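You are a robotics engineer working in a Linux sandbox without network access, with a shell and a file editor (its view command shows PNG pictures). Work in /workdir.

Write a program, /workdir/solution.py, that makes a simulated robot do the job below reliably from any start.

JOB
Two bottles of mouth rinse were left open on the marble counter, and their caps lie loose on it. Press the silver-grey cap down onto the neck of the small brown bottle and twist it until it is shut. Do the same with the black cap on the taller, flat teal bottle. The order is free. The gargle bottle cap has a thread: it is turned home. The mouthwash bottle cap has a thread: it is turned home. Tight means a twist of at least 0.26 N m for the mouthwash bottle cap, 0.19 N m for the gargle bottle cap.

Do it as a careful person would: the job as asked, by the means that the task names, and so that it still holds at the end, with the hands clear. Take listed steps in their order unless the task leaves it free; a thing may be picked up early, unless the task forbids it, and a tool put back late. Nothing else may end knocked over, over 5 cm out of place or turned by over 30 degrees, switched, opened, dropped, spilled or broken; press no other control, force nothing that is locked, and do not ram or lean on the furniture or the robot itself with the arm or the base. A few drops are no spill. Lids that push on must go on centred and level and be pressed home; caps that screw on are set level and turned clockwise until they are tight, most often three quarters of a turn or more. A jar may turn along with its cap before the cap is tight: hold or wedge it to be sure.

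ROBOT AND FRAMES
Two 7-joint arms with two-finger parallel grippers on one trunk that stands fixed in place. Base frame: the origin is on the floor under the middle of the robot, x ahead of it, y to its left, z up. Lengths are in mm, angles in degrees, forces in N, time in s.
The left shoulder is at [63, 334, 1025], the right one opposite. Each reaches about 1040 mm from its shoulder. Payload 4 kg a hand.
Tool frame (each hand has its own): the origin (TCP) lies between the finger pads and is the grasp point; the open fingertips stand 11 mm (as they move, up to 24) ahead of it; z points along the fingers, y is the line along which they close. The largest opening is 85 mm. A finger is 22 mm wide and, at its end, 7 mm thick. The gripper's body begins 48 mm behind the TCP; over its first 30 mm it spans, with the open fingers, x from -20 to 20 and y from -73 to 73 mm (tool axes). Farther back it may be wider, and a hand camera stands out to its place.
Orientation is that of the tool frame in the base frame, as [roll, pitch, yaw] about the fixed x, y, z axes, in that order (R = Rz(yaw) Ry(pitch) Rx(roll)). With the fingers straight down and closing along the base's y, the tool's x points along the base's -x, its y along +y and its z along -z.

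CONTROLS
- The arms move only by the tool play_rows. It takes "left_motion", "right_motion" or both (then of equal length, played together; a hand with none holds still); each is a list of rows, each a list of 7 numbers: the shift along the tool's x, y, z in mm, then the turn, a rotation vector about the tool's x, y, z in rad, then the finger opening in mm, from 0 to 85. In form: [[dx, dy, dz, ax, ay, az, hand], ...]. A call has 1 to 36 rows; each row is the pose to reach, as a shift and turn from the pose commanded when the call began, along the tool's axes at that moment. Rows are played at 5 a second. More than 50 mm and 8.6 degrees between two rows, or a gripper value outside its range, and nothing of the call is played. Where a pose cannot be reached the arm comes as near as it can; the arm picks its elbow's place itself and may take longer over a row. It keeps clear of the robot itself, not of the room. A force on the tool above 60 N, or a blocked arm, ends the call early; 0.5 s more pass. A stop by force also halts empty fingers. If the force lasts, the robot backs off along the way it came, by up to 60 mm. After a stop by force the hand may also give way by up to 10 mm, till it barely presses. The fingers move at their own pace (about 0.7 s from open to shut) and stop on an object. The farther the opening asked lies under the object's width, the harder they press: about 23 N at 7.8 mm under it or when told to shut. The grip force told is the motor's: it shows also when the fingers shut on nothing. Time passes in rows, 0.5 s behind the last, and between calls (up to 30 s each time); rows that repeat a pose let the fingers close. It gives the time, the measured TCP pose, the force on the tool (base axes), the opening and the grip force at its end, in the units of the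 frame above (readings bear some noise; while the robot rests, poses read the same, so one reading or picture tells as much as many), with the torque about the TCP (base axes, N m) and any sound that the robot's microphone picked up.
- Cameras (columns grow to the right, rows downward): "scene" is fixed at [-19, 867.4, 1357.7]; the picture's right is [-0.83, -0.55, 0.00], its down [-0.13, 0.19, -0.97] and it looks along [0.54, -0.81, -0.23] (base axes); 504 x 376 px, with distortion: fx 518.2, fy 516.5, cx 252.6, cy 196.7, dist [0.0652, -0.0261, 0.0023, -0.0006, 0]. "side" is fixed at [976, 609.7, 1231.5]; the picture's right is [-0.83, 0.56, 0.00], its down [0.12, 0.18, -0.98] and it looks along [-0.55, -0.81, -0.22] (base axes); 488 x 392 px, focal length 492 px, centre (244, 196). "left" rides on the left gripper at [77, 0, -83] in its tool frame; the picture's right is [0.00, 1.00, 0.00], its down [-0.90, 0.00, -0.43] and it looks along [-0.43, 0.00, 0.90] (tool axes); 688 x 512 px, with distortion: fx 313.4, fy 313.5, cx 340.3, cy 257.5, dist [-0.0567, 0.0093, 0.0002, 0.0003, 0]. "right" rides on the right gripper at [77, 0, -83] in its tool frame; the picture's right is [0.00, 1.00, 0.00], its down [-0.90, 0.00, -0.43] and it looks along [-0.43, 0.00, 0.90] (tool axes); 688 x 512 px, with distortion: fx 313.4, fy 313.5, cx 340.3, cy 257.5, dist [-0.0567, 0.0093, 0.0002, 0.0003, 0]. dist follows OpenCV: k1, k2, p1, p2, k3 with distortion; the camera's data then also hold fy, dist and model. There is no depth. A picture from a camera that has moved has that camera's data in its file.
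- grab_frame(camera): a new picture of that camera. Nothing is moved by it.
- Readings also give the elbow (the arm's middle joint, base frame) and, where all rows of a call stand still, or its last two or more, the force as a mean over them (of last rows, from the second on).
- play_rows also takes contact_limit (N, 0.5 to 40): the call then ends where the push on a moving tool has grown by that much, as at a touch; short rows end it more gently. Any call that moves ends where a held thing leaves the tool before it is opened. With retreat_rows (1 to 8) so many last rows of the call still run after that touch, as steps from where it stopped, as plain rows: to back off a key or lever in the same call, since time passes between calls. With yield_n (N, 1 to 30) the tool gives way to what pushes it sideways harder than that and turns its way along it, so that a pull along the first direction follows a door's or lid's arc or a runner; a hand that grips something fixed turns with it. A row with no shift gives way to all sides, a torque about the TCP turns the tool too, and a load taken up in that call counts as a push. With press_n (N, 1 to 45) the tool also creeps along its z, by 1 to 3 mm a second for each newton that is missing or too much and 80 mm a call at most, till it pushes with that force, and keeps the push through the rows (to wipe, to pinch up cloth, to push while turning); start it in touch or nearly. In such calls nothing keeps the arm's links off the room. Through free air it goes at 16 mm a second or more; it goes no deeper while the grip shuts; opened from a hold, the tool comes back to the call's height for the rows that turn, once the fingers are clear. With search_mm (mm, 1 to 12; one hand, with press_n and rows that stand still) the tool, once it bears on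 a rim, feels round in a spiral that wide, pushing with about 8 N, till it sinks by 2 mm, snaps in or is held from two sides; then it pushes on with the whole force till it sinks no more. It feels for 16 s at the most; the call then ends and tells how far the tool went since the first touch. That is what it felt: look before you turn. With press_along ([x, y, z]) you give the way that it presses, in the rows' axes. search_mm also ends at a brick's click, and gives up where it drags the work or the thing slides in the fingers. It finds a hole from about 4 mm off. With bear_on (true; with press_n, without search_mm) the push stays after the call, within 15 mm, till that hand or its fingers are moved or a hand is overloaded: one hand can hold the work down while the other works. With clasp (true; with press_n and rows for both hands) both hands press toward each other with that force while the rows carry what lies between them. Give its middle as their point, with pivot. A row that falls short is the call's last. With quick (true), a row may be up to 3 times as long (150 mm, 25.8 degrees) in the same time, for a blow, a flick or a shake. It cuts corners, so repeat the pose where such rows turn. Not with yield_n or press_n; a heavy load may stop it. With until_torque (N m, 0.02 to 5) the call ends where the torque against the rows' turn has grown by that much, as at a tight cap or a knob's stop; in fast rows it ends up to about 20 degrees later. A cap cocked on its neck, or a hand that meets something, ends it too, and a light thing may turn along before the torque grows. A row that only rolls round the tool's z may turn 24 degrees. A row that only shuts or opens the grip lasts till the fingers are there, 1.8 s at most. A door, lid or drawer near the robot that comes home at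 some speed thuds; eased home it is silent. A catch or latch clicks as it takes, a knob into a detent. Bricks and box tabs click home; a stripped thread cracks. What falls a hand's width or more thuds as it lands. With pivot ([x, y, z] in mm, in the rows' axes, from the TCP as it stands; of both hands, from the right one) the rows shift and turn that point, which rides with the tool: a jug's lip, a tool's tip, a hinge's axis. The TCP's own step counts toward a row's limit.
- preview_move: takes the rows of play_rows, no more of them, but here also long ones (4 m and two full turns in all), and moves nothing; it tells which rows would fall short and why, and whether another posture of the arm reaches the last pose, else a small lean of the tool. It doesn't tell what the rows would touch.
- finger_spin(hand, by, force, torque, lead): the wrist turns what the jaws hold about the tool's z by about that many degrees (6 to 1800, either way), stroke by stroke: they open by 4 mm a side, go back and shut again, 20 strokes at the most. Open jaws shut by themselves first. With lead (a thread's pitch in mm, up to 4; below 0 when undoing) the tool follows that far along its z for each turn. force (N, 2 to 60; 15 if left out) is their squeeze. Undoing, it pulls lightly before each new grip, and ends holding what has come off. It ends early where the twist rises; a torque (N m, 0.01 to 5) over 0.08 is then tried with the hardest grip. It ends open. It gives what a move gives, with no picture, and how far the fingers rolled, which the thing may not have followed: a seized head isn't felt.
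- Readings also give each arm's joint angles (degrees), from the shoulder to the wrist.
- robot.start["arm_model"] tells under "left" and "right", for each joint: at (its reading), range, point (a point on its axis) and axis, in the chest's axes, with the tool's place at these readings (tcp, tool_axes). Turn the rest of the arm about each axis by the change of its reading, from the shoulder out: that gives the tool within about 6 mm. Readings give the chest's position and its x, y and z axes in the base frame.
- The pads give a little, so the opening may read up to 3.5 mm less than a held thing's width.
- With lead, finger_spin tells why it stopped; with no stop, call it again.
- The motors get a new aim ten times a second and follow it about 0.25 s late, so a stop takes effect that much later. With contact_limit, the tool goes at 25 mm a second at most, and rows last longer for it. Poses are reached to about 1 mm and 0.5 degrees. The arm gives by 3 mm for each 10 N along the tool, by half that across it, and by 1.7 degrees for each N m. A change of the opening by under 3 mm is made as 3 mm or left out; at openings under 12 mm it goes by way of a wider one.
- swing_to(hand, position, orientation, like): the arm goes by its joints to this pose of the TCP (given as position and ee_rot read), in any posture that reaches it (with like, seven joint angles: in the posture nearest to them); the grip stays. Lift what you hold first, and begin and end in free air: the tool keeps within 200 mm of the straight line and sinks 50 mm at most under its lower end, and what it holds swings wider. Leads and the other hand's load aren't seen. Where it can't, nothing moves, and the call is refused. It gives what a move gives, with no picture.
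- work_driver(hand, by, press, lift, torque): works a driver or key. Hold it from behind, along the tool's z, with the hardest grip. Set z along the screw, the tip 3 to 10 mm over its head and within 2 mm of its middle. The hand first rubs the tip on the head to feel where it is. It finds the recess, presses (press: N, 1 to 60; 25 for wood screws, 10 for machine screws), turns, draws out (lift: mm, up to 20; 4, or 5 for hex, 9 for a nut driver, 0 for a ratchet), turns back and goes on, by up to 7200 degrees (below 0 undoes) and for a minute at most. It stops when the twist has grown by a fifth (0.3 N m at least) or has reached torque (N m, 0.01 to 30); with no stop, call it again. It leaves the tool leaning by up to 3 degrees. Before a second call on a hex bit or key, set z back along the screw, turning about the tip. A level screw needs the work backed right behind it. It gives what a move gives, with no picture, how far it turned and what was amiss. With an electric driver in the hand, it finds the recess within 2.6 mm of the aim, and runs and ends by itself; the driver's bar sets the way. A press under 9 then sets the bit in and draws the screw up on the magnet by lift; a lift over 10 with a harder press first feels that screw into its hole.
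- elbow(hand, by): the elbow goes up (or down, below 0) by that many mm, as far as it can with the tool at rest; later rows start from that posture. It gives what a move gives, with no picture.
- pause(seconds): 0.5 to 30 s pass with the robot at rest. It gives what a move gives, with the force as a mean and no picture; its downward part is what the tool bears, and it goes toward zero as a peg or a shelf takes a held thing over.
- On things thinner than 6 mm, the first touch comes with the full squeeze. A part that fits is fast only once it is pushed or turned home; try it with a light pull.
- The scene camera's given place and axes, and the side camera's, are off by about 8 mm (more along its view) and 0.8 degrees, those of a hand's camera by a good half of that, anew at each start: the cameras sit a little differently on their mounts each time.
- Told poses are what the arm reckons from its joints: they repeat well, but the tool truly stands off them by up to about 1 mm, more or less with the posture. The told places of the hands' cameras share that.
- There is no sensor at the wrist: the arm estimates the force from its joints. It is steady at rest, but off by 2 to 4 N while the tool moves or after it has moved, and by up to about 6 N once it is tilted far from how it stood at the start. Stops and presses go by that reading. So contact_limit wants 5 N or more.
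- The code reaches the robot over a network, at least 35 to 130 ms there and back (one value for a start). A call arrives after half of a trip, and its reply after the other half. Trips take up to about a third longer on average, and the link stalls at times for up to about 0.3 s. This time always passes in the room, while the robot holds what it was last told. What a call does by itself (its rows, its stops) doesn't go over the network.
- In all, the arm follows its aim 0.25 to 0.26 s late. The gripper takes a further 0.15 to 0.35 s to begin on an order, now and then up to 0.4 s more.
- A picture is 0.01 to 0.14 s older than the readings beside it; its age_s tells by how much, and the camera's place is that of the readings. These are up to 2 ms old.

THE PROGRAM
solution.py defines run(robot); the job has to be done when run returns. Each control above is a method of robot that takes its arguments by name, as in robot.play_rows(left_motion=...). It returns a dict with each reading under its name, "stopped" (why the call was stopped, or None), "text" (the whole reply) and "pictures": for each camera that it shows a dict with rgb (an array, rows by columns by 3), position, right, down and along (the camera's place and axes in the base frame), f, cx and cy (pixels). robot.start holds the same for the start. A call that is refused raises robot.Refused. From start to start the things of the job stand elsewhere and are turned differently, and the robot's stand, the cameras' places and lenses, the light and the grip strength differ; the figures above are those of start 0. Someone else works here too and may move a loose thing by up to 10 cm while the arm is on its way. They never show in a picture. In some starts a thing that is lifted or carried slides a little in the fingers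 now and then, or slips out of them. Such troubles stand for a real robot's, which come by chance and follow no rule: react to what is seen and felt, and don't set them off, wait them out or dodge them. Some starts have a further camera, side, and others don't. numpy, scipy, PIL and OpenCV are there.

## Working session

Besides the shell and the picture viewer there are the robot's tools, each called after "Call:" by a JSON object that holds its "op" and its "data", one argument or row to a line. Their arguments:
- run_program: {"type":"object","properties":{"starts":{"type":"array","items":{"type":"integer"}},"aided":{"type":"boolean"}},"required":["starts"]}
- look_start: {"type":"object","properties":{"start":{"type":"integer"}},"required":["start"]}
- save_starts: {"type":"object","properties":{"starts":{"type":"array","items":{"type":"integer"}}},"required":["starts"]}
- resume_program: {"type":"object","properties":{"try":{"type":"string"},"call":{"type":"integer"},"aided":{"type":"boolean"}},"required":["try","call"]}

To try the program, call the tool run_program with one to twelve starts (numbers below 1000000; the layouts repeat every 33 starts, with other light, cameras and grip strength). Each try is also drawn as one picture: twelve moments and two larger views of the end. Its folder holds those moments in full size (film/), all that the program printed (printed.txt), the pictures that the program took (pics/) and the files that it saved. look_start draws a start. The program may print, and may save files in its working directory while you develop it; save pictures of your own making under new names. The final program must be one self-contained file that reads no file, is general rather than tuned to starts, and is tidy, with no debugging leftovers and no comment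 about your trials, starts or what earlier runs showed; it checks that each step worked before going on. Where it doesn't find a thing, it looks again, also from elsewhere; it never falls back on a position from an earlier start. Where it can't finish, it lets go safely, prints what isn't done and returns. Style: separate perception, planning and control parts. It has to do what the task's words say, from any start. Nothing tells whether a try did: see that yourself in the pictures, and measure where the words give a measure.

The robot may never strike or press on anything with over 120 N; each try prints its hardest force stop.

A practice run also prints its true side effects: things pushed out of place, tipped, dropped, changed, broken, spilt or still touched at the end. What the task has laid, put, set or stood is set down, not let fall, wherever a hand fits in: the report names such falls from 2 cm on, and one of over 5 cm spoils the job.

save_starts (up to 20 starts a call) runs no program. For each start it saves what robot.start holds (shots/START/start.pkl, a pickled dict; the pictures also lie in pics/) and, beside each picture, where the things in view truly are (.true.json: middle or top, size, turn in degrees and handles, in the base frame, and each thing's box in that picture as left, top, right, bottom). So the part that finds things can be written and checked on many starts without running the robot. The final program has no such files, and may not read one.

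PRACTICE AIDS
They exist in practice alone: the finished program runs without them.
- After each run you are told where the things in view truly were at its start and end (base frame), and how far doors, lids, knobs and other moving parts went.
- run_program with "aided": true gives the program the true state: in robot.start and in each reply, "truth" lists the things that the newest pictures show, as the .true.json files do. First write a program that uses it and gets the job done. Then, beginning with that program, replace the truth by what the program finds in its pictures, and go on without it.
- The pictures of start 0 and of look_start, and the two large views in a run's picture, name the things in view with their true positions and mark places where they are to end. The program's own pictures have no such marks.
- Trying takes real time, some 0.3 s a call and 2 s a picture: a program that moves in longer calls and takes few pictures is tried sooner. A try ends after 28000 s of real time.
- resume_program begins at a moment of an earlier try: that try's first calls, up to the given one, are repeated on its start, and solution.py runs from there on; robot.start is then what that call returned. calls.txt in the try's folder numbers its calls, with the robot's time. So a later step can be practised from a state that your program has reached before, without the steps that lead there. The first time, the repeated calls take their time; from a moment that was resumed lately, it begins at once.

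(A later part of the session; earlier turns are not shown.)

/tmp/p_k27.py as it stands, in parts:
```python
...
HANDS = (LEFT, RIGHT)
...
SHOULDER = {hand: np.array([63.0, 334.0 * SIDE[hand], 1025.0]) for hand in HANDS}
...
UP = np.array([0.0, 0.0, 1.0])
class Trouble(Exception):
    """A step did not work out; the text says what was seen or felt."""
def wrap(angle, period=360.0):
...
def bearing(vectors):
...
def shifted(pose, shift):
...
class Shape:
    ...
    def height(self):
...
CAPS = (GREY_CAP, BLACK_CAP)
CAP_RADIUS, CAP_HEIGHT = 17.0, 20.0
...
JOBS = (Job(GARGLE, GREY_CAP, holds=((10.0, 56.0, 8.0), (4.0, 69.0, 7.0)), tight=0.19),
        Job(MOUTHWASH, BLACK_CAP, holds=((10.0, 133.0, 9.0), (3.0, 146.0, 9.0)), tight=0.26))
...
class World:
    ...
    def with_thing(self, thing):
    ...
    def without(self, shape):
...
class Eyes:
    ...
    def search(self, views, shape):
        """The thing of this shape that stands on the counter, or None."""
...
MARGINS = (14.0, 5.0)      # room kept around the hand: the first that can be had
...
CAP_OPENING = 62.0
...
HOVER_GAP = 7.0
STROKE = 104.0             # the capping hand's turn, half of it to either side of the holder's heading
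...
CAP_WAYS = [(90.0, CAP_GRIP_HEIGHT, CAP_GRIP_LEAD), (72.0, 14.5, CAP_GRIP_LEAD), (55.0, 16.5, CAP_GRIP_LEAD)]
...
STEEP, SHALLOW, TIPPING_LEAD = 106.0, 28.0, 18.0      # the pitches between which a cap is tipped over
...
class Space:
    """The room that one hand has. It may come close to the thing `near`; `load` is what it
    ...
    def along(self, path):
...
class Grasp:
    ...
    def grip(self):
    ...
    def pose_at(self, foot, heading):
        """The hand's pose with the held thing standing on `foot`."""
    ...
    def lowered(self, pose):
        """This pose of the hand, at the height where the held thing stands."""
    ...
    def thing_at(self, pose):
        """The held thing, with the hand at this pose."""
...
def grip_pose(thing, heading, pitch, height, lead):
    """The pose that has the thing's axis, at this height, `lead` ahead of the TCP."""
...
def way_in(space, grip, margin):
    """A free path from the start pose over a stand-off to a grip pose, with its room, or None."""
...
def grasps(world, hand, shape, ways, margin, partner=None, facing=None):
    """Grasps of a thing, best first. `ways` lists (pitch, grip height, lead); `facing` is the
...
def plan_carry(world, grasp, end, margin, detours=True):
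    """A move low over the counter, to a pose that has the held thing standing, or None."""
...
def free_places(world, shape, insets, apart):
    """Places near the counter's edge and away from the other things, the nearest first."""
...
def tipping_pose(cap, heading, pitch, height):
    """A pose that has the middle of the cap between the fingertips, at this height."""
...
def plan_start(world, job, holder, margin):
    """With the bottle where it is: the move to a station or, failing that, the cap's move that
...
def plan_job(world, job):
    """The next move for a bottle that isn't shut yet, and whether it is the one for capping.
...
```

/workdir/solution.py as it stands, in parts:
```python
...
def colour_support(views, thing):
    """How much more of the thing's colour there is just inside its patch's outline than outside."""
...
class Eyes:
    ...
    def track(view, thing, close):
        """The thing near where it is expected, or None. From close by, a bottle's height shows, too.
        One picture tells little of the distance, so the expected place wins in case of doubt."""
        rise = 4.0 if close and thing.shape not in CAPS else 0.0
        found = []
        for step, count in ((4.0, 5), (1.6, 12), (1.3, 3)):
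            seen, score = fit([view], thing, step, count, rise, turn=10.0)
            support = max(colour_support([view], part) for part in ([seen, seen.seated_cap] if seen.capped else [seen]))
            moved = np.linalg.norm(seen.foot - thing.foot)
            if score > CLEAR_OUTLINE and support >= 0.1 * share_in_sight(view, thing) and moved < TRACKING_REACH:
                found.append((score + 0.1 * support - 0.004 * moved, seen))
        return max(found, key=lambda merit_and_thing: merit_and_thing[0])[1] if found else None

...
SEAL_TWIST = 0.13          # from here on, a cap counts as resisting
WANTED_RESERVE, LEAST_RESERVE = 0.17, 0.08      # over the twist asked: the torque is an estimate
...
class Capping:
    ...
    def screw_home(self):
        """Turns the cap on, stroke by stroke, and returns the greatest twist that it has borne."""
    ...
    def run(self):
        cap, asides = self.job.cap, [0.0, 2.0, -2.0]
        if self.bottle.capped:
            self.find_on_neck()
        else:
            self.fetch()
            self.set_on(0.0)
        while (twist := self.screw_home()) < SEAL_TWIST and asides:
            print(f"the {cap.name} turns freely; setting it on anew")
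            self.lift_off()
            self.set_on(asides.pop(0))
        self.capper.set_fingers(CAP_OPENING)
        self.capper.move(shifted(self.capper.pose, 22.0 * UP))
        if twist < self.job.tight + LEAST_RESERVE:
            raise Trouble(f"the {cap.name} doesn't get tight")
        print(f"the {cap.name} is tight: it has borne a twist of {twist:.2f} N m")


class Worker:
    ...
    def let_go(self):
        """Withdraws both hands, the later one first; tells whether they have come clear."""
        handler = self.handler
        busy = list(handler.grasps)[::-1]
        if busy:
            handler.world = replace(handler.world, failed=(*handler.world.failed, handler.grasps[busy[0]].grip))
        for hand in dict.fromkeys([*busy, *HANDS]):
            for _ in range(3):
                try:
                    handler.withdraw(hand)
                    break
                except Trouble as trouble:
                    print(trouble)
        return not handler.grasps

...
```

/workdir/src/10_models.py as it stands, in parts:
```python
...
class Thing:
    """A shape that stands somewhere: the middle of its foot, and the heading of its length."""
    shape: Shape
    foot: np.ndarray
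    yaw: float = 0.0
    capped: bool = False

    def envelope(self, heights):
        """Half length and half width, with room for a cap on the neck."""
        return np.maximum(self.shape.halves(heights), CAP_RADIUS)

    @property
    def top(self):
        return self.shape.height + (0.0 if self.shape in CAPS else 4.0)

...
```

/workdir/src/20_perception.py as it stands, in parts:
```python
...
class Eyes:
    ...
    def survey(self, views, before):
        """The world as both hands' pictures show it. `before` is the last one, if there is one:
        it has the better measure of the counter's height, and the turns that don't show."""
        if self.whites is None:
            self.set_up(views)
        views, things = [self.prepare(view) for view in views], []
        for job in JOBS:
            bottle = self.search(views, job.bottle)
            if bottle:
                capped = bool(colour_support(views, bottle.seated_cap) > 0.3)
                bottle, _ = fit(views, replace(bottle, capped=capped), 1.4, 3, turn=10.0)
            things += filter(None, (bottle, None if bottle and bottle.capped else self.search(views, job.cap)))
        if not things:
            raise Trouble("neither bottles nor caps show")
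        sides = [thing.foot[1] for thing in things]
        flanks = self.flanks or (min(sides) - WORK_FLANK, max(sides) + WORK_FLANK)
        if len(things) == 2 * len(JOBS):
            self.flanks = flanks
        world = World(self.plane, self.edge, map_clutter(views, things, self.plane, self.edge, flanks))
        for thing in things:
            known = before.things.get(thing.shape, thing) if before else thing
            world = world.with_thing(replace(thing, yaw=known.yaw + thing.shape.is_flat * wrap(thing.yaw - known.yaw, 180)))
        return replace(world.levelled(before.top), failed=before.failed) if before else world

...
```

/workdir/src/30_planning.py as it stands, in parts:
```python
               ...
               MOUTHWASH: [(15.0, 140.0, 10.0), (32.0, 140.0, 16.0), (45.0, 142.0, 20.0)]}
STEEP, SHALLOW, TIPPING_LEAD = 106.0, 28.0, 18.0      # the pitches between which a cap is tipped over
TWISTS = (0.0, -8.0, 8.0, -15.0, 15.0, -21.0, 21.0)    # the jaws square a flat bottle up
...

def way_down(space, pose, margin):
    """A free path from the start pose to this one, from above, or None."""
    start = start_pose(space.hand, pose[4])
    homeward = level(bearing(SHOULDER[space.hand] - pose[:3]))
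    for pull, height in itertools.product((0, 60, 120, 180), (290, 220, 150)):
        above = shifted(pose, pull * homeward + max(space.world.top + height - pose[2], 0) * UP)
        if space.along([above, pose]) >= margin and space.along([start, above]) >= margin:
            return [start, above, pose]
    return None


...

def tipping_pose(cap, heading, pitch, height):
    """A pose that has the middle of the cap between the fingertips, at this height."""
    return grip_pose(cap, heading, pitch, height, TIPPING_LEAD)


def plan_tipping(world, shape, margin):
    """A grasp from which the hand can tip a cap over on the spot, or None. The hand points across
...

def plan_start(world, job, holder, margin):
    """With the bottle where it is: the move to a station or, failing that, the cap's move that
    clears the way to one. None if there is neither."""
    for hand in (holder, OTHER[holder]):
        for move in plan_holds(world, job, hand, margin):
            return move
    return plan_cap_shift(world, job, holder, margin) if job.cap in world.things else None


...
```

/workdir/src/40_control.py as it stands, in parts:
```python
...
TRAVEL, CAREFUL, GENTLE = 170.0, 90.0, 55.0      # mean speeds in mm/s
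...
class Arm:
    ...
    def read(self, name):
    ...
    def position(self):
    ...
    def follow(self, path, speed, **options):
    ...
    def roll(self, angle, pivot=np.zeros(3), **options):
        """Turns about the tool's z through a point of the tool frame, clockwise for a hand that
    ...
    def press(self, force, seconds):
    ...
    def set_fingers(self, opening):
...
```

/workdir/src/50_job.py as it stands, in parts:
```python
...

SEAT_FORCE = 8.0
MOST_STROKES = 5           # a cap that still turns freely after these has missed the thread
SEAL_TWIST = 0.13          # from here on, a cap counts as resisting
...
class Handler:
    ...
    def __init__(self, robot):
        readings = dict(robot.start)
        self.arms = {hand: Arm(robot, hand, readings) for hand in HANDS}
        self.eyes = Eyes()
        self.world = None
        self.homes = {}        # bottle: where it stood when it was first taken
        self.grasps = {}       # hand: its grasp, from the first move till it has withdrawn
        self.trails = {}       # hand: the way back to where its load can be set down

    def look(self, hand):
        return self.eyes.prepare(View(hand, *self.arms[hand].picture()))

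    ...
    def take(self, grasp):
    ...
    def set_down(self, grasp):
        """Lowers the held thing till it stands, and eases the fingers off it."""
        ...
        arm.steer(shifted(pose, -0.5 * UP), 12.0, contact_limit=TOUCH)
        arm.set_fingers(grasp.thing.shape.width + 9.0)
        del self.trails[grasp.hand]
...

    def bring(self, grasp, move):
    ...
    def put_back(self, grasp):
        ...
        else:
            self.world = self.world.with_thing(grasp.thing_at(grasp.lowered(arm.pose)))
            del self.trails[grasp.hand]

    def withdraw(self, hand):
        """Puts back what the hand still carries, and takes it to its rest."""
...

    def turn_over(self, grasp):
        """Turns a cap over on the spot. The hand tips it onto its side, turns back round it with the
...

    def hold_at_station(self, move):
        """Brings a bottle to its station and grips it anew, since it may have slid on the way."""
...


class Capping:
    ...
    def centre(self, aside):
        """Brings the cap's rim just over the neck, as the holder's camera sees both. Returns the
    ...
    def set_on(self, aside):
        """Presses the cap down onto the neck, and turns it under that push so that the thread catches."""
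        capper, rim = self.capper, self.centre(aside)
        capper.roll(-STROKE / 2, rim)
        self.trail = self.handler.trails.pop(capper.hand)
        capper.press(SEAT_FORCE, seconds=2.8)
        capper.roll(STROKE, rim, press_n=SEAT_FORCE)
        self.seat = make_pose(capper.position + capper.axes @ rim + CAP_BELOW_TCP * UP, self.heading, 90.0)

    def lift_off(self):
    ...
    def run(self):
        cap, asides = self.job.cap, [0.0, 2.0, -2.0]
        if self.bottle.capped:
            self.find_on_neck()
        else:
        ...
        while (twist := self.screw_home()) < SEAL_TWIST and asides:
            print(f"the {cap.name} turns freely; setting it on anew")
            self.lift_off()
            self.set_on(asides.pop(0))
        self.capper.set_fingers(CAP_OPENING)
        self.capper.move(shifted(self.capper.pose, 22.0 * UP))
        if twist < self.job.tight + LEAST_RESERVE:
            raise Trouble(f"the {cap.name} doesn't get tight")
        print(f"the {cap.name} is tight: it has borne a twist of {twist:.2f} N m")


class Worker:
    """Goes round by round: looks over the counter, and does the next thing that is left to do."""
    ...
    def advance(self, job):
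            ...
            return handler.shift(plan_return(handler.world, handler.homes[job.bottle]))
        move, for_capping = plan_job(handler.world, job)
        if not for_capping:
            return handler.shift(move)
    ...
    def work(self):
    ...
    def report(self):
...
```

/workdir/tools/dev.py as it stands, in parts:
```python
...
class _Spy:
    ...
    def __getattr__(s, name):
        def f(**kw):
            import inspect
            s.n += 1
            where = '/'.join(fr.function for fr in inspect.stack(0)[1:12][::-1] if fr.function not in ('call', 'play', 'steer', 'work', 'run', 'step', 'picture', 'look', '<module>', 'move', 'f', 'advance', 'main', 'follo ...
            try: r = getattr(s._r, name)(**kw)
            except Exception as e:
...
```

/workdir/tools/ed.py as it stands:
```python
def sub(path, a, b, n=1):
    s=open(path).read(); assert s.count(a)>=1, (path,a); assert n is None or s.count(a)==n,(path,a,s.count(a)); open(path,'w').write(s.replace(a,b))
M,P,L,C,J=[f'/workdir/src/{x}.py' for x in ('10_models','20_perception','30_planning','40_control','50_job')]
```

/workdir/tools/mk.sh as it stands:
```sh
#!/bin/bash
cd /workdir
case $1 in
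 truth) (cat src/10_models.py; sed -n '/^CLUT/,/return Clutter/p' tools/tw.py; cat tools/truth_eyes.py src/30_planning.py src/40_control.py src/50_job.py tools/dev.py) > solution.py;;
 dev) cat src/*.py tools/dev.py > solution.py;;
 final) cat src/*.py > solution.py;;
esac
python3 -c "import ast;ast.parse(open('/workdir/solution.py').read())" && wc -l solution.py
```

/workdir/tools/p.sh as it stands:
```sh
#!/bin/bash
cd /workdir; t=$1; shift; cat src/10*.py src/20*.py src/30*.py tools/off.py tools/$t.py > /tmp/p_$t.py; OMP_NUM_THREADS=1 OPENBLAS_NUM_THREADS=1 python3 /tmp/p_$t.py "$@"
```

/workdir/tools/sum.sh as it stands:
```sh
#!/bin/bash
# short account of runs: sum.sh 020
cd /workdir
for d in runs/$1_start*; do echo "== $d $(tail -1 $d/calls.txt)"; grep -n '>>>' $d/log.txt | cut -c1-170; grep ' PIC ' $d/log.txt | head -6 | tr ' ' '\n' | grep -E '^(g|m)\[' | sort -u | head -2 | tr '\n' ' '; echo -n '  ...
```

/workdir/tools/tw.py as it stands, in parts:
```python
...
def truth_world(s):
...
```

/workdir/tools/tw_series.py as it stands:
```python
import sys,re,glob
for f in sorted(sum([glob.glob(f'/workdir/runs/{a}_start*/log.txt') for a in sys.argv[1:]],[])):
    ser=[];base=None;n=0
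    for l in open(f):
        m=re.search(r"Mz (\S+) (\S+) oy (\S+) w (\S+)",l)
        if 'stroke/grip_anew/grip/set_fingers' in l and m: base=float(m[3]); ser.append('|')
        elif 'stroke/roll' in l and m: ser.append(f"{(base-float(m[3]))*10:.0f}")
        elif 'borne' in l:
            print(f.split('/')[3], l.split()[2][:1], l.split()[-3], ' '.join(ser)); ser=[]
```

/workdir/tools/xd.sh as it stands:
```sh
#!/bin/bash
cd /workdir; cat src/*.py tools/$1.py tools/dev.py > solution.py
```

View /workdir/view/a.png

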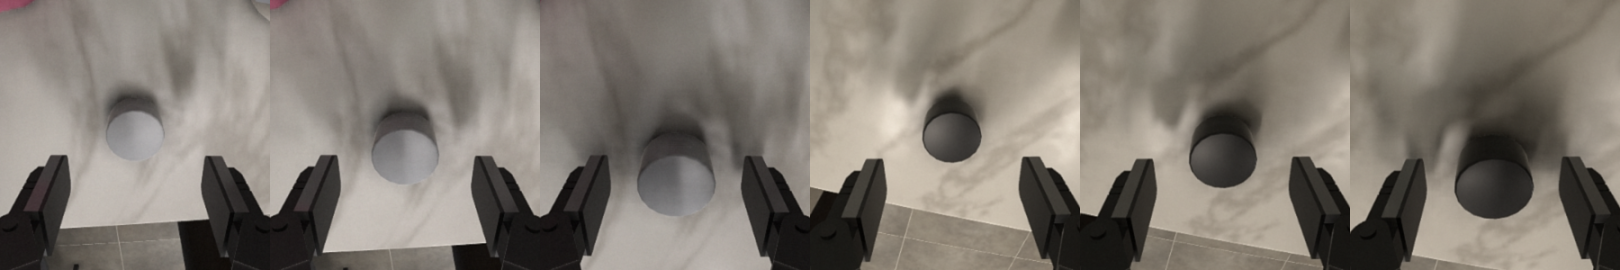

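View /workdir/view/b.png

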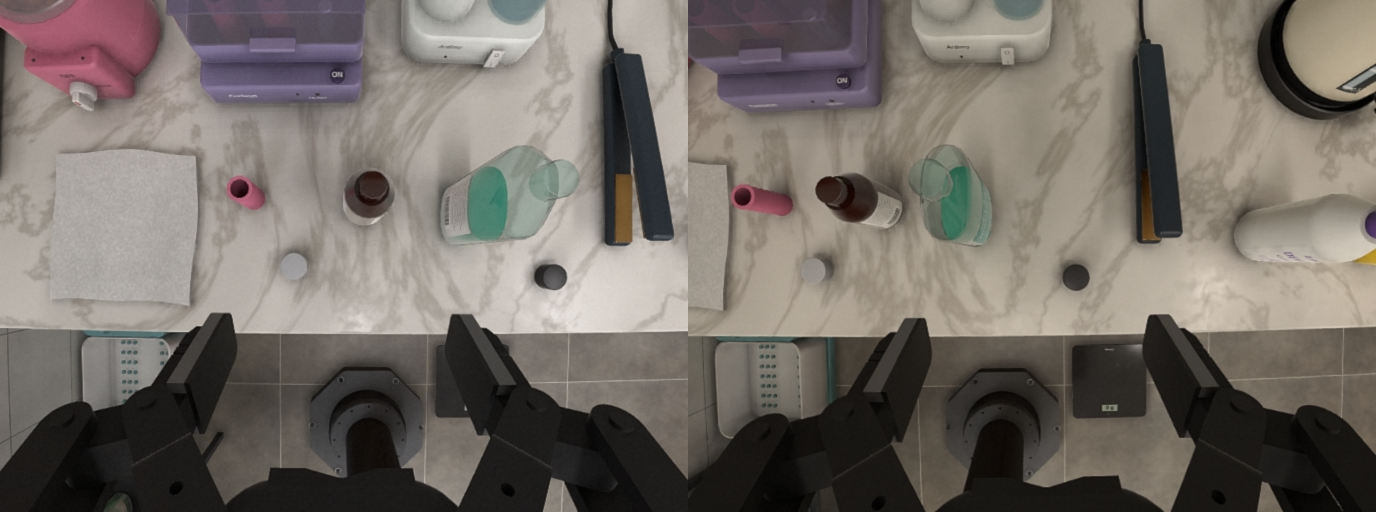

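```bash
cd /workdir; python3 - <<'E'
import re,glob
out=[]
for f in sorted(glob.glob('runs/02[0-5]_start*/log.txt')):
    z=[float(re.search(r' p \[ *\S+ +\S+ +([\d.]+)',l)[1]) for l in open(f) if re.search(r's set_on/(roll|press)',l)]
    out+=[f"{z[i]-z[i+1]:.0f}/{z[i]-z[i+2]:.0f}" for i in range(0,len(z)-2,3)]
print(*out)
E
tail -3 runs/027_start34/calls.txt
```

```text
20/21 20/21 20/21 24/25 20/21 21/22 20/21 21/22 19/20 20/21 19/21 17/18 20/21 19/21 19/20 21/22 19/20 22/23 21/23 20/21 20/21 21/22 20/22 20/21 22/23 18/20 20/21 21/22 20/22 20/21 20/22 15/17 20/21 20/21 21/22 20/21 20/21 20/21 19/21 20/21 20/20 19/21 20/21 20/21 20/24 21/22
148 303.7 s play_rows
149 305.0 s swing_to
150 306.4 s play_rows
```

```bash
cd /workdir; cat > /tmp/e.py <<'E'
exec(open('/workdir/tools/ed.py').read())
s=open(L).read(); a=s.index("def tipping_pose("); b=s.index("def plan_start(")
s=s[:a]+s[b:]+'''

def plan_tipping(world, shape):
    """The move that brings a cap to a place and heading where the hand can tip it over. The hand
    points across the arm there, so that the wrist doesn't come to lie straight on the way."""
    cap = world.things[shape]
    places = [cap.foot] * bool(cap.foot[0] > world.edge + 40) + free_places(world, shape, (45, 70, 95), 80)
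    for margin, way, hand in itertools.product(MARGINS, CAP_WAYS, HANDS):
        space = Space(world.without(shape), hand, CAP_OPENING)
        for grasp in itertools.islice(grasps(world, hand, shape, [way], margin), 2):
            for place, turn in itertools.product(places, (-60, 60, -40, 40, -80, 80, -100, 100)):
                end = grasp.pose_at(place, bearing(place - SHOULDER[hand]) + turn)
                sweep = [tipping_pose(grasp.thing_at(end), end[3], pitch, CAP_RADIUS) for pitch in (STEEP, SHALLOW)]
                can_tip = space.along([end, *sweep]) >= margin and way_in(space, sweep[0], margin)
                move = can_tip and plan_carry(world, grasp, end, margin, detours=False)
                if move:
                    return move
    raise Trouble(f"there is no room to turn the {shape.name} over")
'''
s=s.replace('''def way_down(space''','''def tipping_pose(cap, heading, pitch, height):
    """The pose that has the middle of a cap between the fingertips, at this height."""
    return grip_pose(cap, heading, pitch, height, 18.0)


def way_down(space''')
s=s.replace("STEEP, SHALLOW, TIPPING_LEAD = 106.0, 28.0, 18.0      # the pitches between which a cap is tipped over","STEEP, SHALLOW = 106.0, 28.0      # the pitches between which a hand tips a cap over")
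open(L,'w').write(s)
s=open(J).read(); a=s.index("    def turn_over("); b=s.index("    def hold_at_station(")
s=s[:a]+'''    def turn_over(self, move):
        """Turns a cap over. The hand tips it onto its side, turns back round it with the fingers
        eased, so that it can't roll away, and tips it once more."""
        self.bring(self.take(move.grasp), move)
        arm, heading = self.arms[move.grasp.hand], move.end[3]
        cap = self.world.things[move.grasp.thing.shape]
        for taken_at, left_at in ((11.0, 20.0), (CAP_RADIUS, 15.5)):
            arm.move(tipping_pose(cap, heading, STEEP, taken_at))
            arm.grip(cap.shape)
            arm.follow([tipping_pose(cap, heading, pitch, 27.0) for pitch in (STEEP, SHALLOW)], GENTLE)
            arm.move(tipping_pose(cap, heading, SHALLOW, left_at))
            arm.set_fingers(cap.shape.width + EASE)
        self.world = self.world.with_thing(replace(cap, upside_down=False))
        arm.move(tipping_pose(cap, heading, STEEP, CAP_RADIUS))
        self.withdraw(arm.hand)

'''+s[b:]
open(J,'w').write(s)
sub(J,"grasp.thing.shape.width + 9.0","grasp.thing.shape.width + EASE")
sub(J,"SEAT_FORCE = 8.0\n","EASE = 9.0                 # by which the fingers open to let a thing stand between them\nSEAT_FORCE = 8.0\n")
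sub(J,'''        capper, rim = self.capper, self.centre(aside)
        capper.roll(-STROKE / 2, rim)
        self.trail = self.handler.trails.pop(capper.hand)
        capper.press(SEAT_FORCE, seconds=2.8)
        capper.roll(STROKE, rim, press_n=SEAT_FORCE)
''','''        capper, grasps, rim = self.capper, self.handler.grasps, self.centre(aside)
        capper.roll(-STROKE / 2, rim)
        neck_top = capper.position[2] - HOVER_GAP
        capper.press(SEAT_FORCE, seconds=2.8)
        capper.roll(STROKE, rim, press_n=SEAT_FORCE)
        if capper.position[2] > neck_top - LEAST_SINKING:
            grasp = grasps[capper.hand]
            grasps[capper.hand] = replace(grasp, thing=replace(grasp.thing, upside_down=True))
            raise Trouble(f"the {self.job.cap.name} doesn't go over the neck, so it is upside down")
        self.trail = self.handler.trails.pop(capper.hand)
''')
sub(J,"MOST_STROKES = 5 ","LEAST_SINKING = 6.5        # of a cap that goes over the neck\nMOST_STROKES = 5 ")
sub(J,'''        move, for_capping = plan_job(handler.world, job)
''','''        cap = handler.world.things.get(job.cap)
        if cap and cap.upside_down:
            return handler.turn_over(plan_tipping(handler.world, job.cap))
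        move, for_capping = plan_job(handler.world, job)
''')
sub(M,"    capped: bool = False\n","    capped: bool = False           # of a bottle\n    upside_down: bool = False      # of a cap\n")
sub(P,'''            world = world.with_thing(replace(thing, yaw=known.yaw + thing.shape.is_flat * wrap(thing.yaw - known.yaw, 180)))
''','''            yaw = known.yaw + thing.shape.is_flat * wrap(thing.yaw - known.yaw, 180)
            world = world.with_thing(replace(thing, yaw=yaw, upside_down=known.upside_down))
''')
E
python3 /tmp/e.py; cat > tools/k26.py <<'E'
exec(open('/workdir/tools/tw.py').read()); exec(open('/workdir/tools/t1.py').read().split("if __name__")[0])
for s in range(20):
    w=truth_world(s); out=[]
    for job in JOBS:
        c=job.cap; w2=w
        for _ in range(4):
            m,fin=plan_job(w2,job); w2=w2.with_thing(m.grasp.thing_at(m.end))
            if fin: break
        t=time.time()
        try: m=plan_tipping(w2,c); out.append(f"{m.grasp.hand} p{m.end[4]:.0f} h{m.grasp.grip[3]:.0f}->{m.end[3]:.0f} d{np.linalg.norm(m.grasp.thing_at(m.end).foot-m.grasp.thing.foot):.0f} {time.time()-t:.1f}s")
        except Trouble: out.append(f'FAIL {time.time()-t:.1f}s')
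    print(s,w.edge,*out,sep=' | ',flush=True)
E
tools/p.sh k26
```

```text
0 | 620 | FAIL 5.6s | FAIL 4.5s
1 | 570.0 | left p90 h45->28 d45 2.3s | right p90 h-44->-28 d41 0.2s
2 | 520.0 | left p90 h43->27 d40 1.9s | right p90 h-53->-27 d41 0.2s
3 | 570.0 | left p90 h45->28 d45 3.6s | right p90 h-34->-28 d41 0.4s
4 | 570.0 | left p90 h45->28 d45 3.7s | right p90 h-34->-24 d36 0.2s
5 | 620 | FAIL 4.6s | FAIL 4.2s
6 | 570.0 | left p90 h30->24 d75 0.3s | right p90 h-49->-34 d51 0.2s
7 | 570.0 | left p90 h30->24 d75 0.3s | right p90 h-49->-34 d51 0.3s
8 | 570.0 | left p90 h45->28 d45 3.6s | right p90 h-44->-28 d41 0.5s
9 | 570.0 | left p90 h45->28 d45 2.0s | right p90 h-34->-28 d41 0.2s
10 | 570.0 | left p90 h45->28 d45 1.8s | right p90 h-34->-28 d41 0.2s
11 | 520.0 | left p90 h53->46 d60 0.7s | right p90 h-53->-23 d36 0.2s
12 | 570.0 | left p90 h45->28 d45 2.2s | right p90 h-44->-28 d41 0.2s
13 | 620 | FAIL 5.5s | FAIL 5.0s
14 | 620 | FAIL 7.7s | FAIL 6.1s
15 | 570.0 | left p90 h30->24 d75 0.3s | right p90 h-49->-34 d51 0.2s
16 | 570.0 | left p90 h30->24 d75 0.3s | right p90 h-49->-34 d51 0.2s
17 | 620.0 | FAIL 2.8s | right p90 h29->-58 d90 5.1s
18 | 570.0 | left p90 h45->28 d45 5.3s | right p90 h-34->-24 d36 0.4s
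19 | 620 | FAIL 4.1s | FAIL 7.5s
```

```bash
cd /workdir; cat > /tmp/e.py <<'E'
exec(open('/workdir/tools/ed.py').read())
sub(L,'''                can_tip = space.along([end, *sweep]) >= margin and way_in(space, sweep[0], margin)
''','''                can_tip = space.along([end, *sweep]) >= margin and way_in(space, end, margin)
''')
sub(L,"free_places(world, shape, (45, 70, 95), 80)","free_places(world, shape, (36, 60, 90), 60)")
sub(L,"cap.foot[0] > world.edge + 40","cap.foot[0] > world.edge + 32")
sub(L,"        space = Space(world.without(shape), hand, CAP_OPENING)\n        for grasp in itertools.islice(grasps(world, hand, shape, [way], margin), 2):","        space = Space(world.without(shape), hand, CAP_OPENING, near=shape)\n        for grasp in itertools.islice(grasps(world, hand, shape, [way], margin), 2):")
sub(J,"        arm.move(tipping_pose(cap, heading, STEEP, CAP_RADIUS))\n        self.withdraw","        arm.move(shifted(move.end, 5.0 * UP))\n        self.withdraw")
E
python3 /tmp/e.py; sed -i 's/for s in range(20)/for s in (0,5,13,14,17,19,1,6)/' tools/k26.py; tools/p.sh k26
```

```text
0 | 620 | left p90 h16->28 d67 0.3s | right p90 h25->-35 d0 0.2s
5 | 620 | left p90 h16->28 d67 0.2s | right p90 h25->-35 d0 0.2s
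13 | 620 | left p90 h16->28 d67 0.6s | right p90 h25->-35 d0 0.1s
14 | 620 | left p90 h16->28 d67 0.2s | left p90 h-29->51 d0 0.1s
17 | 620.0 | left p90 h-54->51 d65 0.2s | left p90 h-29->51 d0 0.1s
19 | 620 | left p90 h16->28 d67 0.5s | right p90 h27->-53 d0 0.1s
1 | 570.0 | left p90 h45->47 d67 0.2s | right p90 h-44->-28 d41 0.2s
6 | 570.0 | left p90 h30->25 d67 0.3s | right p90 h-49->-30 d48 0.3s
```

```bash
cd /workdir; tools/mk.sh dev
```

```text
1857 solution.py
```

Call:
{"op": "resume_program", "data": {
  "try": "027_start34",
  "call": 150,
  "aided": true
}}

```text
start 34: the program ran to its end; ended at 7049 s after 4491 calls; force stops 0; side effects: mouthwash/cap tipped; gargle/cap tipped; picture: runs/028_start34/film.png
truly, at the start (base frame, mm): gargle bottle middle [741.0, 80.0, 904.0], turned 149.0 degrees; mouthwash bottle middle [729.0, -41.0, 945.0], turned -2.0 degrees; gargle bottle cap middle [660.0, 170.0, 860.0], turned 180.0 degrees
truly, at the end (base frame, mm): gargle bottle middle [777.0, 134.0, 904.0], turned 128.0 degrees; mouthwash bottle middle [725.0, -39.0, 945.0], turned 6.0 degrees; developer bottle pump middle [695.0, -415.0, 1044.0], slid to -0.0 (shut 0.0, open 12.0); developer bottle middle [700.0, -415.0, 934.0], turned -90.0 degrees; gargling cup middle [690.0, -575.0, 895.0], turned 180.0 degrees; face towel middle [712.0, 403.0, 853.0], its own corners [[613.0, 506.0, 853.0], [607.0, 309.0, 853.0], [806.0, 302.0, 853.0], [812.0, 500.0, 853.0]], 100% lying open
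truly, parts that move: developer bottle pump slides from 0 (shut) to 12 (open) mm: -0 at the start, -0 to -0 on the way, -0 at the end; roller case button slides from 0 (shut) to 2 (open) mm: -0 at the start, -0 to -0 on the way, -0 at the end; roller case lid turns from 0 (shut) to 100 (open) degrees: -0 at the start, -0 to -0 on the way, -0 at the end; facial steamer switch turns from -7 (shut) to 7 (open) degrees: -7 at the start, -7 to -7 on the way, -7 at the end; wax warmer dial turns from 0 (shut) to 180 (open) degrees: 0 at the start, 0 to 0 on the way, 0 at the end; towel warmer button slides from 0 (shut) to 2 (open) mm: -0 at the start, -0 to -0 on the way, -0 at the end; straightener arm turns from 0 (shut) to 9 (open) degrees: 9 at the start, 9 to 9 on the way, 9 at the end; kettle switch turns from 0 (shut) to 14 (open) degrees: 0 at the start, 0 to 0 on the way, 0 at the end
tting it on anew
the mouthwash bottle cap turns freely; setting it on anew
the mouthwash bottle cap turns freely; setting it on anew
the mouthwash bottle cap doesn't get tight; letting go and looking again
the mouthwash bottle cap turns freely; setting it on anew
the mouthwash bottle cap turns freely; setting it on anew
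the mouthwash bottle cap turns freely; setting it on anew
the mouthwash bottle cap doesn't get tight; letting go and looking again
the gargle bottle cap turns freely; setting it on anew
the gargle bottle cap turns freely; setting it on anew
the gargle bottle cap turns freely; setting it on anew
the gargle bottle cap doesn't get tight; letting go and looking again
the gargle bottle cap turns freely; setting it on anew
the gargle bottle cap turns freely; setting it on anew
the gargle bottle cap turns freely; setting it on anew
the gargle bottle cap doesn't get tight; letting go and looking again
the mouthwash bottle cap turns freely; setting it on anew
the mouthwash bottle cap turns freely; setting it on anew
the mouthwash bottle cap turns freely; setting it on anew
the mouthwash bottle cap doesn't get tight; letting go and looking again
the mouthwash bottle cap turns freely; setting it on anew
the mouthwash bottle cap turns freely; setting it on anew
the mouthwash bottle cap turns freely; setting it on anew
the mouthwash bottle cap doesn't get tight; letting go and looking again
the gargle bottle cap turns freely; setting it on anew
the gargle bottle cap turns freely; setting it on anew
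the gargle bottle cap turns freely; setting it on anew
the gargle bottle cap doesn't get tight; letting go and looking again
the gargle bottle cap turns freely; setting it on anew
the gargle bottle cap turns freely; setting it on anew
the gargle bottle cap turns freely; setting it on anew
the gargle bottle cap doesn't get tight; letting go and looking again
the mouthwash bottle cap turns freely; setting it on anew
the mouthwash bottle cap turns freely; setting it on anew
the mouthwash bottle cap turns freely; setting it on anew
the mouthwash bottle cap doesn't get tight; letting go and looking again
the mouthwash bottle cap turns freely; setting it on anew
the mouthwash bottle cap turns freely; setting it on anew
the mouthwash bottle cap turns freely; setting it on anew
the mouthwash bottle cap doesn't get tight; letting go and looking again
not done: the gargle bottle cap isn't tight on its bottle
not done: the mouthwash bottle cap isn't tight on its bottle
```

```bash
cd /workdir; grep -n '>>>' runs/028_start34/log.txt | head -12 | cut -c1-150; grep -E 'set_on|held_cap|centre' runs/028_start34/log.txt | sed -E 's/ j \[[^]]*\]//; s/Mz.* w / w /' | head -26 | cut -c1-210; grep world runs/028_start34/log.txt | cut -c1-110
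```

```text
33:>>> the gargle bottle isn't where it was; letting go and looking again
183:>>> the gargle bottle cap turns freely; setting it on anew
260:>>> the gargle bottle cap turns freely; setting it on anew
341:>>> the gargle bottle cap turns freely; setting it on anew
420:>>> the gargle bottle cap doesn't get tight; letting go and looking again
572:>>> the mouthwash bottle cap turns freely; setting it on anew
653:>>> the mouthwash bottle cap turns freely; setting it on anew
734:>>> the mouthwash bottle cap turns freely; setting it on anew
817:>>> the mouthwash bottle cap doesn't get tight; letting go and looking again
961:>>> the mouthwash bottle cap turns freely; setting it on anew
1042:>>> the mouthwash bottle cap turns freely; setting it on anew
1123:>>> the mouthwash bottle cap turns freely; setting it on anew
121 set_on/centre PIC right g[644,81,904]y147t0 m[729,-41,945]y-2t0 gC[644,81,992]y94t180 mC[648,-168,860]y-108t180
123 set_on/centre PIC left g[644,81,904]y147t0 m[729,-41,945]y-2t0 gC[644,81,992]y94t180 mC[648,-168,860]y-108t180
    held_cap (array([643.6,  80.4, 981.6]), array([  0.3,   0.2, -25.1]))
124 532s set_on/roll l  p [ 643.7   79.7 1006.3] F [ 0.1 -1.  -0.5]  w 33.9 
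125 536s set_on/press l {'press_n': 8.0} p [644.3  79.7 982.7] F [ 0.4 -1.6  7.4]  w 33.9 
126 539s set_on/roll l {'press_n': 8.0} p [644.2  79.5 982.7] F [ 2.4 -1.8  7.6]  w 33.9 
198 set_on/centre PIC right g[644,81,904]y147t0 m[729,-41,945]y-2t0 gC[643,79,991]y-96t179 mC[648,-168,860]y-108t180
200 set_on/centre PIC left g[644,81,904]y147t0 m[729,-41,945]y-2t0 gC[643,79,991]y-96t179 mC[648,-168,860]y-108t180
    held_cap (array([643. ,  79.4, 981.5]), array([ -0.6,  -0.3, -24.7]))
201 644s set_on/roll l  p [ 643.7   80.1 1006. ] F [ 1.2 -2.2 -0.9]  w 33.6 
202 647s set_on/press l {'press_n': 8.0} p [644.   79.5 982.8] F [ 1.1 -0.6  8.1]  w 33.6 
203 651s set_on/roll l {'press_n': 8.0} p [644.4  78.6 982.9] F [ 0.  -1.   8.5]  w 33.6 
275 set_on/centre PIC right g[644,81,904]y147t0 m[729,-41,945]y-2t0 gC[644,80,990]y71t179 mC[648,-168,860]y-108t180
277 set_on/centre PIC left g[644,81,904]y147t0 m[729,-41,945]y-2t0 gC[644,80,990]y71t179 mC[648,-168,860]y-108t180
    held_cap (array([643.2,  80.1, 980.5]), array([ -0.1,  -0.1, -26.1]))
278 754s set_on/centre l {'contact_limit': 14.0} p [ 645.7   81.1 1006. ] F [-0.6 -0.5 -0.4]  w 33.9 
280 set_on/centre PIC right g[644,81,904]y147t0 m[729,-41,945]y-2t0 gC[646,81,990]y71t180 mC[648,-168,860]y-108t180
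282 set_on/centre PIC left g[644,81,904]y147t0 m[729,-41,945]y-2t0 gC[646,81,990]y71t180 mC[648,-168,860]y-108t180
    held_cap (array([645.2,  81.3, 980.3]), array([  0.2,   0.1, -25.8]))
283 759s set_on/roll l  p [ 646.1   81.1 1006.3] F [ 0.7 -0.9  0.3]  w 33.9 
284 762s set_on/press l {'press_n': 8.0} p [646.3  80.8 983.9] F [ 1.2 -1.2  7.5]  w 33.9 
285 766s set_on/roll l {'press_n': 8.0} p [646.2  80.4 983.9] F [ 0.  -0.8  8.8]  w 33.9 
357 set_on/centre PIC right g[644,81,904]y147t0 m[729,-41,945]y-2t0 gC[643,80,990]y-119t180 mC[648,-168,860]y-108t180
359 set_on/centre PIC left g[644,81,904]y146t0 m[729,-41,945]y-2t0 gC[643,80,990]y-119t180 mC[648,-168,860]y-108t180
    held_cap (array([642.6,  79.8, 980.6]), array([ -0.4,  -0.3, -25.7]))
360 870s set_on/roll l  p [ 643.8   80.1 1007.2] F [ 1.4 -1.6  0.4]  w 33.6 
    world 848.7 570.0 g[741.5  80.2]0 gC[661.8 168.8]0 m[729.4 -41.2]-1 mC[ 649.2 -168.5]0
    world 848.7 570.0 g[772.5 131.9]0 gC[661.5 168.2]0 m[729.1 -41. ]-1 mC[ 649.  -168.2]0
    world 849.4 570.0 g+[645.   79.6]-3 m[729.2 -41. ]-1 mC[ 649.  -168.2]0
    world 849.4 570.0 g+[645.3  79. ]-3 m+[616.6 -60.7]-9
    world 850.7 570.0 g+[644.5  79.5]-3 m+[ 646.2 -195.1]-14
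    world 849.3 570.0 g+[648.7  96.9]1 m[ 645.5 -194.6]-14
    world 849.5 570.0 g+[649.2  99. ]5 m+[ 646.2 -195.1]-14
    world 851.9 570.0 g+[649.3  94.9]5 m+[ 646.1 -200.1]-9
    world 850.8 570.0 g+[649.3  98.9]5 m+[ 645.6 -201.3]-10
    world 849.6 570.0 g+[646.2 102.6]9 m+[ 645.4 -201.2]-9
    world 849.2 570.0 g+[646.  104.8]12 m+[ 645.8 -201.3]-9
    world 850.4 570.0 g+[646.8  99. ]12 m+[ 644.9 -201.4]-11
    world 850.8 570.0 g+[645.8 104.5]12 m+[ 645.9 -194.5]-15
    world 849.4 570.0 g+[776.5 133.8]-0 m+[ 645.9 -194.3]-14
    world 850.5 570.0 g+[777.2 133. ]-0 m+[726.1 -39.3]6
```

```bash
cd /workdir; cat > /tmp/e.py <<'E'
exec(open('/workdir/tools/ed.py').read())
sub(J,'''        capper, grasps, rim = self.capper, self.handler.grasps, self.centre(aside)
        capper.roll(-STROKE / 2, rim)
        neck_top = capper.position[2] - HOVER_GAP
        capper.press(SEAT_FORCE, seconds=2.8)
        capper.roll(STROKE, rim, press_n=SEAT_FORCE)
        if capper.position[2] > neck_top - LEAST_SINKING:
            grasp = grasps[capper.hand]
            grasps[capper.hand] = replace(grasp, thing=replace(grasp.thing, upside_down=True))
            raise Trouble(f"the {self.job.cap.name} doesn't go over the neck, so it is upside down")
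        self.trail = self.handler.trails.pop(capper.hand)
''','''        capper, rim = self.capper, self.centre(aside)
        capper.roll(-STROKE / 2, rim)
        self.trail = self.handler.trails.pop(capper.hand)
        capper.press(SEAT_FORCE, seconds=2.8)
        capper.roll(STROKE, rim, press_n=SEAT_FORCE)
''')
sub(J,"LEAST_SINKING = 6.5        # of a cap that goes over the neck\nMOST_STROKES = 5 ","MOST_STROKES = 4 ")
sub(M,"    capped: bool = False           # of a bottle\n    upside_down: bool = False      # of a cap\n","    capped: bool = False\n")
sub(P,"replace(thing, yaw=yaw, upside_down=known.upside_down)","replace(thing, yaw=yaw)")
sub(J,'''        cap = handler.world.things.get(job.cap)
        if cap and cap.upside_down:
''','''        if job.cap in handler.upside_down and job.cap in handler.world.things:
''')
sub(J,"        self.world = self.world.with_thing(replace(cap, upside_down=False))\n","        self.upside_down.discard(cap.shape)\n")
sub(J,'''        self.trails = {}       # hand: the way back to where its load can be set down
''','''        self.trails = {}       # hand: the way back to where its load can be set down
        self.fallen = set()    # things that have slipped out of the fingers
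        self.upside_down = set()
''')
sub(J,'''            self.world = self.world.with_thing(grasp.thing_at(grasp.lowered(arm.pose)))
            del self.trails[grasp.hand]
''','''            self.world = self.world.with_thing(grasp.thing_at(grasp.lowered(arm.pose)))
            self.fallen.add(grasp.thing.shape)
            del self.trails[grasp.hand]
''')
sub(J,'''        cap, asides = self.job.cap, [0.0, 2.0, -2.0]
''','''        """A cap looks alike from both ends: one that has fallen and then finds no thread is upside down."""
        cap, asides = self.job.cap, [2.0, -2.0]
''')
sub(J,'''            print(f"the {cap.name} turns freely; setting it on anew")
            self.lift_off()
''','''            self.lift_off()
            if cap in self.handler.fallen and self.trail:
                self.handler.upside_down.add(cap)
                raise Trouble(f"the {cap.name} turns freely, as it does upside down")
            print(f"the {cap.name} turns freely; setting it on anew")
''')
sub('/workdir/tools/dev.py',"            s.n += 1\n","            s.n += 1\n            if s.n > 1500: raise SystemExit('too many calls')\n")
E
python3 /tmp/e.py; cat > tools/x5.py <<'E'

def run(robot):
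    worker = Worker(robot)
    worker.handler.fallen = set(CAPS)
    worker.work()
    worker.report()
E
tools/xd.sh x5
sed -n '/^420:/p' /dev/null; awk '$1+0>=190 && $1+0<=197' runs/028_start34/log.txt | sed -E 's/ j \[[^]]*\]//; s/Mz.* w / w /' | cut -c1-160; grep -c . runs/028_start34/log.txt; grep '>>>' runs/028_start34/log.txt | sort | uniq -c; grep -n "m\[ 645.5" -B2 runs/028_start34/log.txt | cut -c1-250
```

```text
190 629s screw_home/stroke/roll l  p [644.4  79.3 983.4] F [ 0.1 -0.2 -0.9]  w 33.1 
191 630s screw_home/stroke/roll l  p [645.   79.2 983.8] F [ 0.7 -1.2 -0.5]  w 33.1 
192 631s screw_home/stroke/roll l  p [644.6  79.3 983.8] F [ 0.4 -0.2  0.8]  w 33.1 
193 633s lift_off/grip_anew/set_fingers l  p [644.5  79.2 983.7] F [ 0.4 -0.2  0.8]  w 62.1 
194 636s lift_off/grip_anew l  p [644.7  79.7 983.2] F [ 1.  -1.7  0.1]  w 62.1 
195 637s lift_off/grip_anew/grip/set_fingers l  p [644.6  79.7 983.3] F [ 1.  -1.7  0.2]  w 33.6 
196 639s lift_off l {'contact_limit': 10.0} p [ 643.6   79.3 1006.5] F [-0.2 -0.8  0.2]  w 33.6 
4386
      1 >>> not done: the gargle bottle cap isn't tight on its bottle
      1 >>> not done: the mouthwash bottle cap isn't tight on its bottle
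      5 >>> the gargle bottle cap doesn't get tight; letting go and looking again
     15 >>> the gargle bottle cap turns freely; setting it on anew
      1 >>> the gargle bottle isn't where it was; letting go and looking again
      6 >>> the mouthwash bottle cap doesn't get tight; letting go and looking again
     18 >>> the mouthwash bottle cap turns freely; setting it on anew
1611-1653 survey PIC right g[649,100,904]y146t0 m[646,-196,945]y-15t0 mC[647,-201,1050]y-136t180 gC[648,96,968]y50t180
1612-1654 2801s survey/swing r  p [ 440.1 -470.2 1200.3] F [-1.5  1.5  0.1] Mz -0.16 -0.17 oy -70.0 w 85.3 j [-20 -15   0 104   0  51   1] 
1613:    world 849.3 570.0 g+[648.7  96.9]1 m[ 645.5 -194.6]-14
```

Call:
{"op": "resume_program", "data": {
  "try": "027_start34",
  "call": 150,
  "aided": true
}}

```text
start 34: the program ran to its end; ended at 1874 s after 921 calls; force stops 0; side effects: none; picture: runs/029_start34/film.png
truly, at the start (base frame, mm): gargle bottle middle [741.0, 80.0, 904.0], turned 149.0 degrees; mouthwash bottle middle [729.0, -41.0, 945.0], turned -2.0 degrees; gargle bottle cap middle [660.0, 170.0, 860.0], turned 180.0 degrees
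truly, at the end (base frame, mm): gargle bottle middle [771.0, 130.0, 904.0], turned 147.0 degrees; mouthwash bottle middle [726.0, -41.0, 945.0], turned -1.0 degrees; developer bottle pump middle [695.0, -415.0, 1044.0], slid to -0.0 (shut 0.0, open 12.0); developer bottle middle [700.0, -415.0, 934.0], turned -90.0 degrees; gargling cup middle [690.0, -575.0, 895.0], turned 180.0 degrees; face towel middle [712.0, 403.0, 853.0], its own corners [[613.0, 506.0, 853.0], [607.0, 309.0, 853.0], [806.0, 302.0, 853.0], [812.0, 500.0, 853.0]], 100% lying open
truly, parts that move: developer bottle pump slides from 0 (shut) to 12 (open) mm: -0 at the start, -0 to -0 on the way, -0 at the end; roller case button slides from 0 (shut) to 2 (open) mm: -0 at the start, -0 to -0 on the way, -0 at the end; roller case lid turns from 0 (shut) to 100 (open) degrees: -0 at the start, -0 to -0 on the way, -0 at the end; facial steamer switch turns from -7 (shut) to 7 (open) degrees: -7 at the start, -7 to -7 on the way, -7 at the end; wax warmer dial turns from 0 (shut) to 180 (open) degrees: 0 at the start, 0 to 0 on the way, 0 at the end; towel warmer button slides from 0 (shut) to 2 (open) mm: -0 at the start, -0 to -0 on the way, -0 at the end; straightener arm turns from 0 (shut) to 9 (open) degrees: 9 at the start, 9 to 9 on the way, 9 at the end; kettle switch turns from 0 (shut) to 14 (open) degrees: 0 at the start, 0 to 0 on the way, 0 at the end
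the gargle bottle isn't where it was; letting go and looking again
the gargle bottle cap turns freely, as it does upside down; letting go and looking again
the mouthwash bottle cap turns freely, as it does upside down; letting go and looking again
the mouthwash bottle cap is tight: it has borne a twist of 0.47 N m
the gargle bottle cap is tight: it has borne a twist of 0.42 N m
```

```bash
cd /workdir; tools/sum.sh 029; python3 tools/tw_series.py 029; python3 tools/slide2.py | tail -2
```

```text
== runs/029_start34 1071 1874.3 s swing_to
36:>>> the gargle bottle isn't where it was; letting go and looking again
177:>>> the gargle bottle cap turns freely, as it does upside down; letting go and looking again
328:>>> the mouthwash bottle cap turns freely, as it does upside down; letting go and looking again
514:>>> the mouthwash bottle cap is tight: it has borne a twist of 0.47 N m
781:>>> the gargle bottle cap is tight: it has borne a twist of 0.42 N m
g[741,80,904]y149t0 m[729,-41,945]y-2t0  -> gC[771,130,968]y-3t0 g[771,130,904]y147t0 mC[726,-41,1050]y-117t0 m[726,-41,945]y-1t0 
029_start34 m 0.47 | 0 0 0 1 0 0 0 0 0 0 | 0 0 0 0 0 0 0 0 0 0 | 0 -1 -1 0 0 0 0 0 0 0 | 0 0 0 0 0 0 0 0 0 0 | 1 0 1 1 0 1 1 1 1 0 | 0 0 0 0 0 0 0 0 0 0 | 0 0 0 0 0 0 0 0 0 0 | 0 0 0 0 0 0 0 0 -1 -1 | 0 1 1 1 1 1 1 0 1 0 | 0 0 1 1 4 4 5 5 4 5 6 6 6 6 7 7 7 2 7 8
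029_start34 g 0.42 | 0 0 1 1 2 1 2 2 1 2 2 1 2 2 2 1 1 2 1 2 2 2 1 2 1 2 1 1 2 2 2 1 1 1 2 1 1 1 1 1 2 1 2 1 | 0 0 0 0 3 3 4 3 4 4 4 5 5 6 6 5 6 6 6 7
028_start34 | . | . | . | . | . | . | . | . | . | . | . | . | . | . | . | . | . | . | . | . | . | . | . | . | . | . | . | .
029_start34 | . | . | . | . | . | . | . | . | . | . | . | . | . | .
```

```bash
cd /workdir; cat > /tmp/e.py <<'E'
exec(open('/workdir/tools/ed.py').read())
sub(J,"        cap, asides = self.job.cap, [2.0, -2.0]\n","        cap, asides, least = self.job.cap, [2.0, -2.0], self.job.tight + LEAST_RESERVE\n")
sub(J,"(twist := self.screw_home()) < SEAL_TWIST and asides","(twist := self.screw_home()) < least and asides")
sub(J,"        if twist < self.job.tight + LEAST_RESERVE:\n","        if twist < least:\n")
sub(J,'''            except Trouble as trouble:
                print(f"{trouble}; letting go and looking again")''','''            except (Trouble, ValueError, cv2.error) as trouble:      # the latter from a picture that shows too little
                print(f"{trouble}; letting go and looking again")''')
sub(P,'''            support = max(colour_support([view], part) for part in ([seen, seen.seated_cap] if seen.capped else [seen]))
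''','''            coloured = [seen, seen.seated_cap] if seen.capped else [seen]
            support = max(colour_support([view], part) for part in coloured)
''')
E
python3 /tmp/e.py; tools/mk.sh final; python3 -m pyflakes solution.py 2>&1 | head; awk 'length>120{print FILENAME": "FNR": "length}' src/*.py; tools/mk.sh dev
```

```text
1801 solution.py
python3.13: No module named pyflakes
1858 solution.py
```

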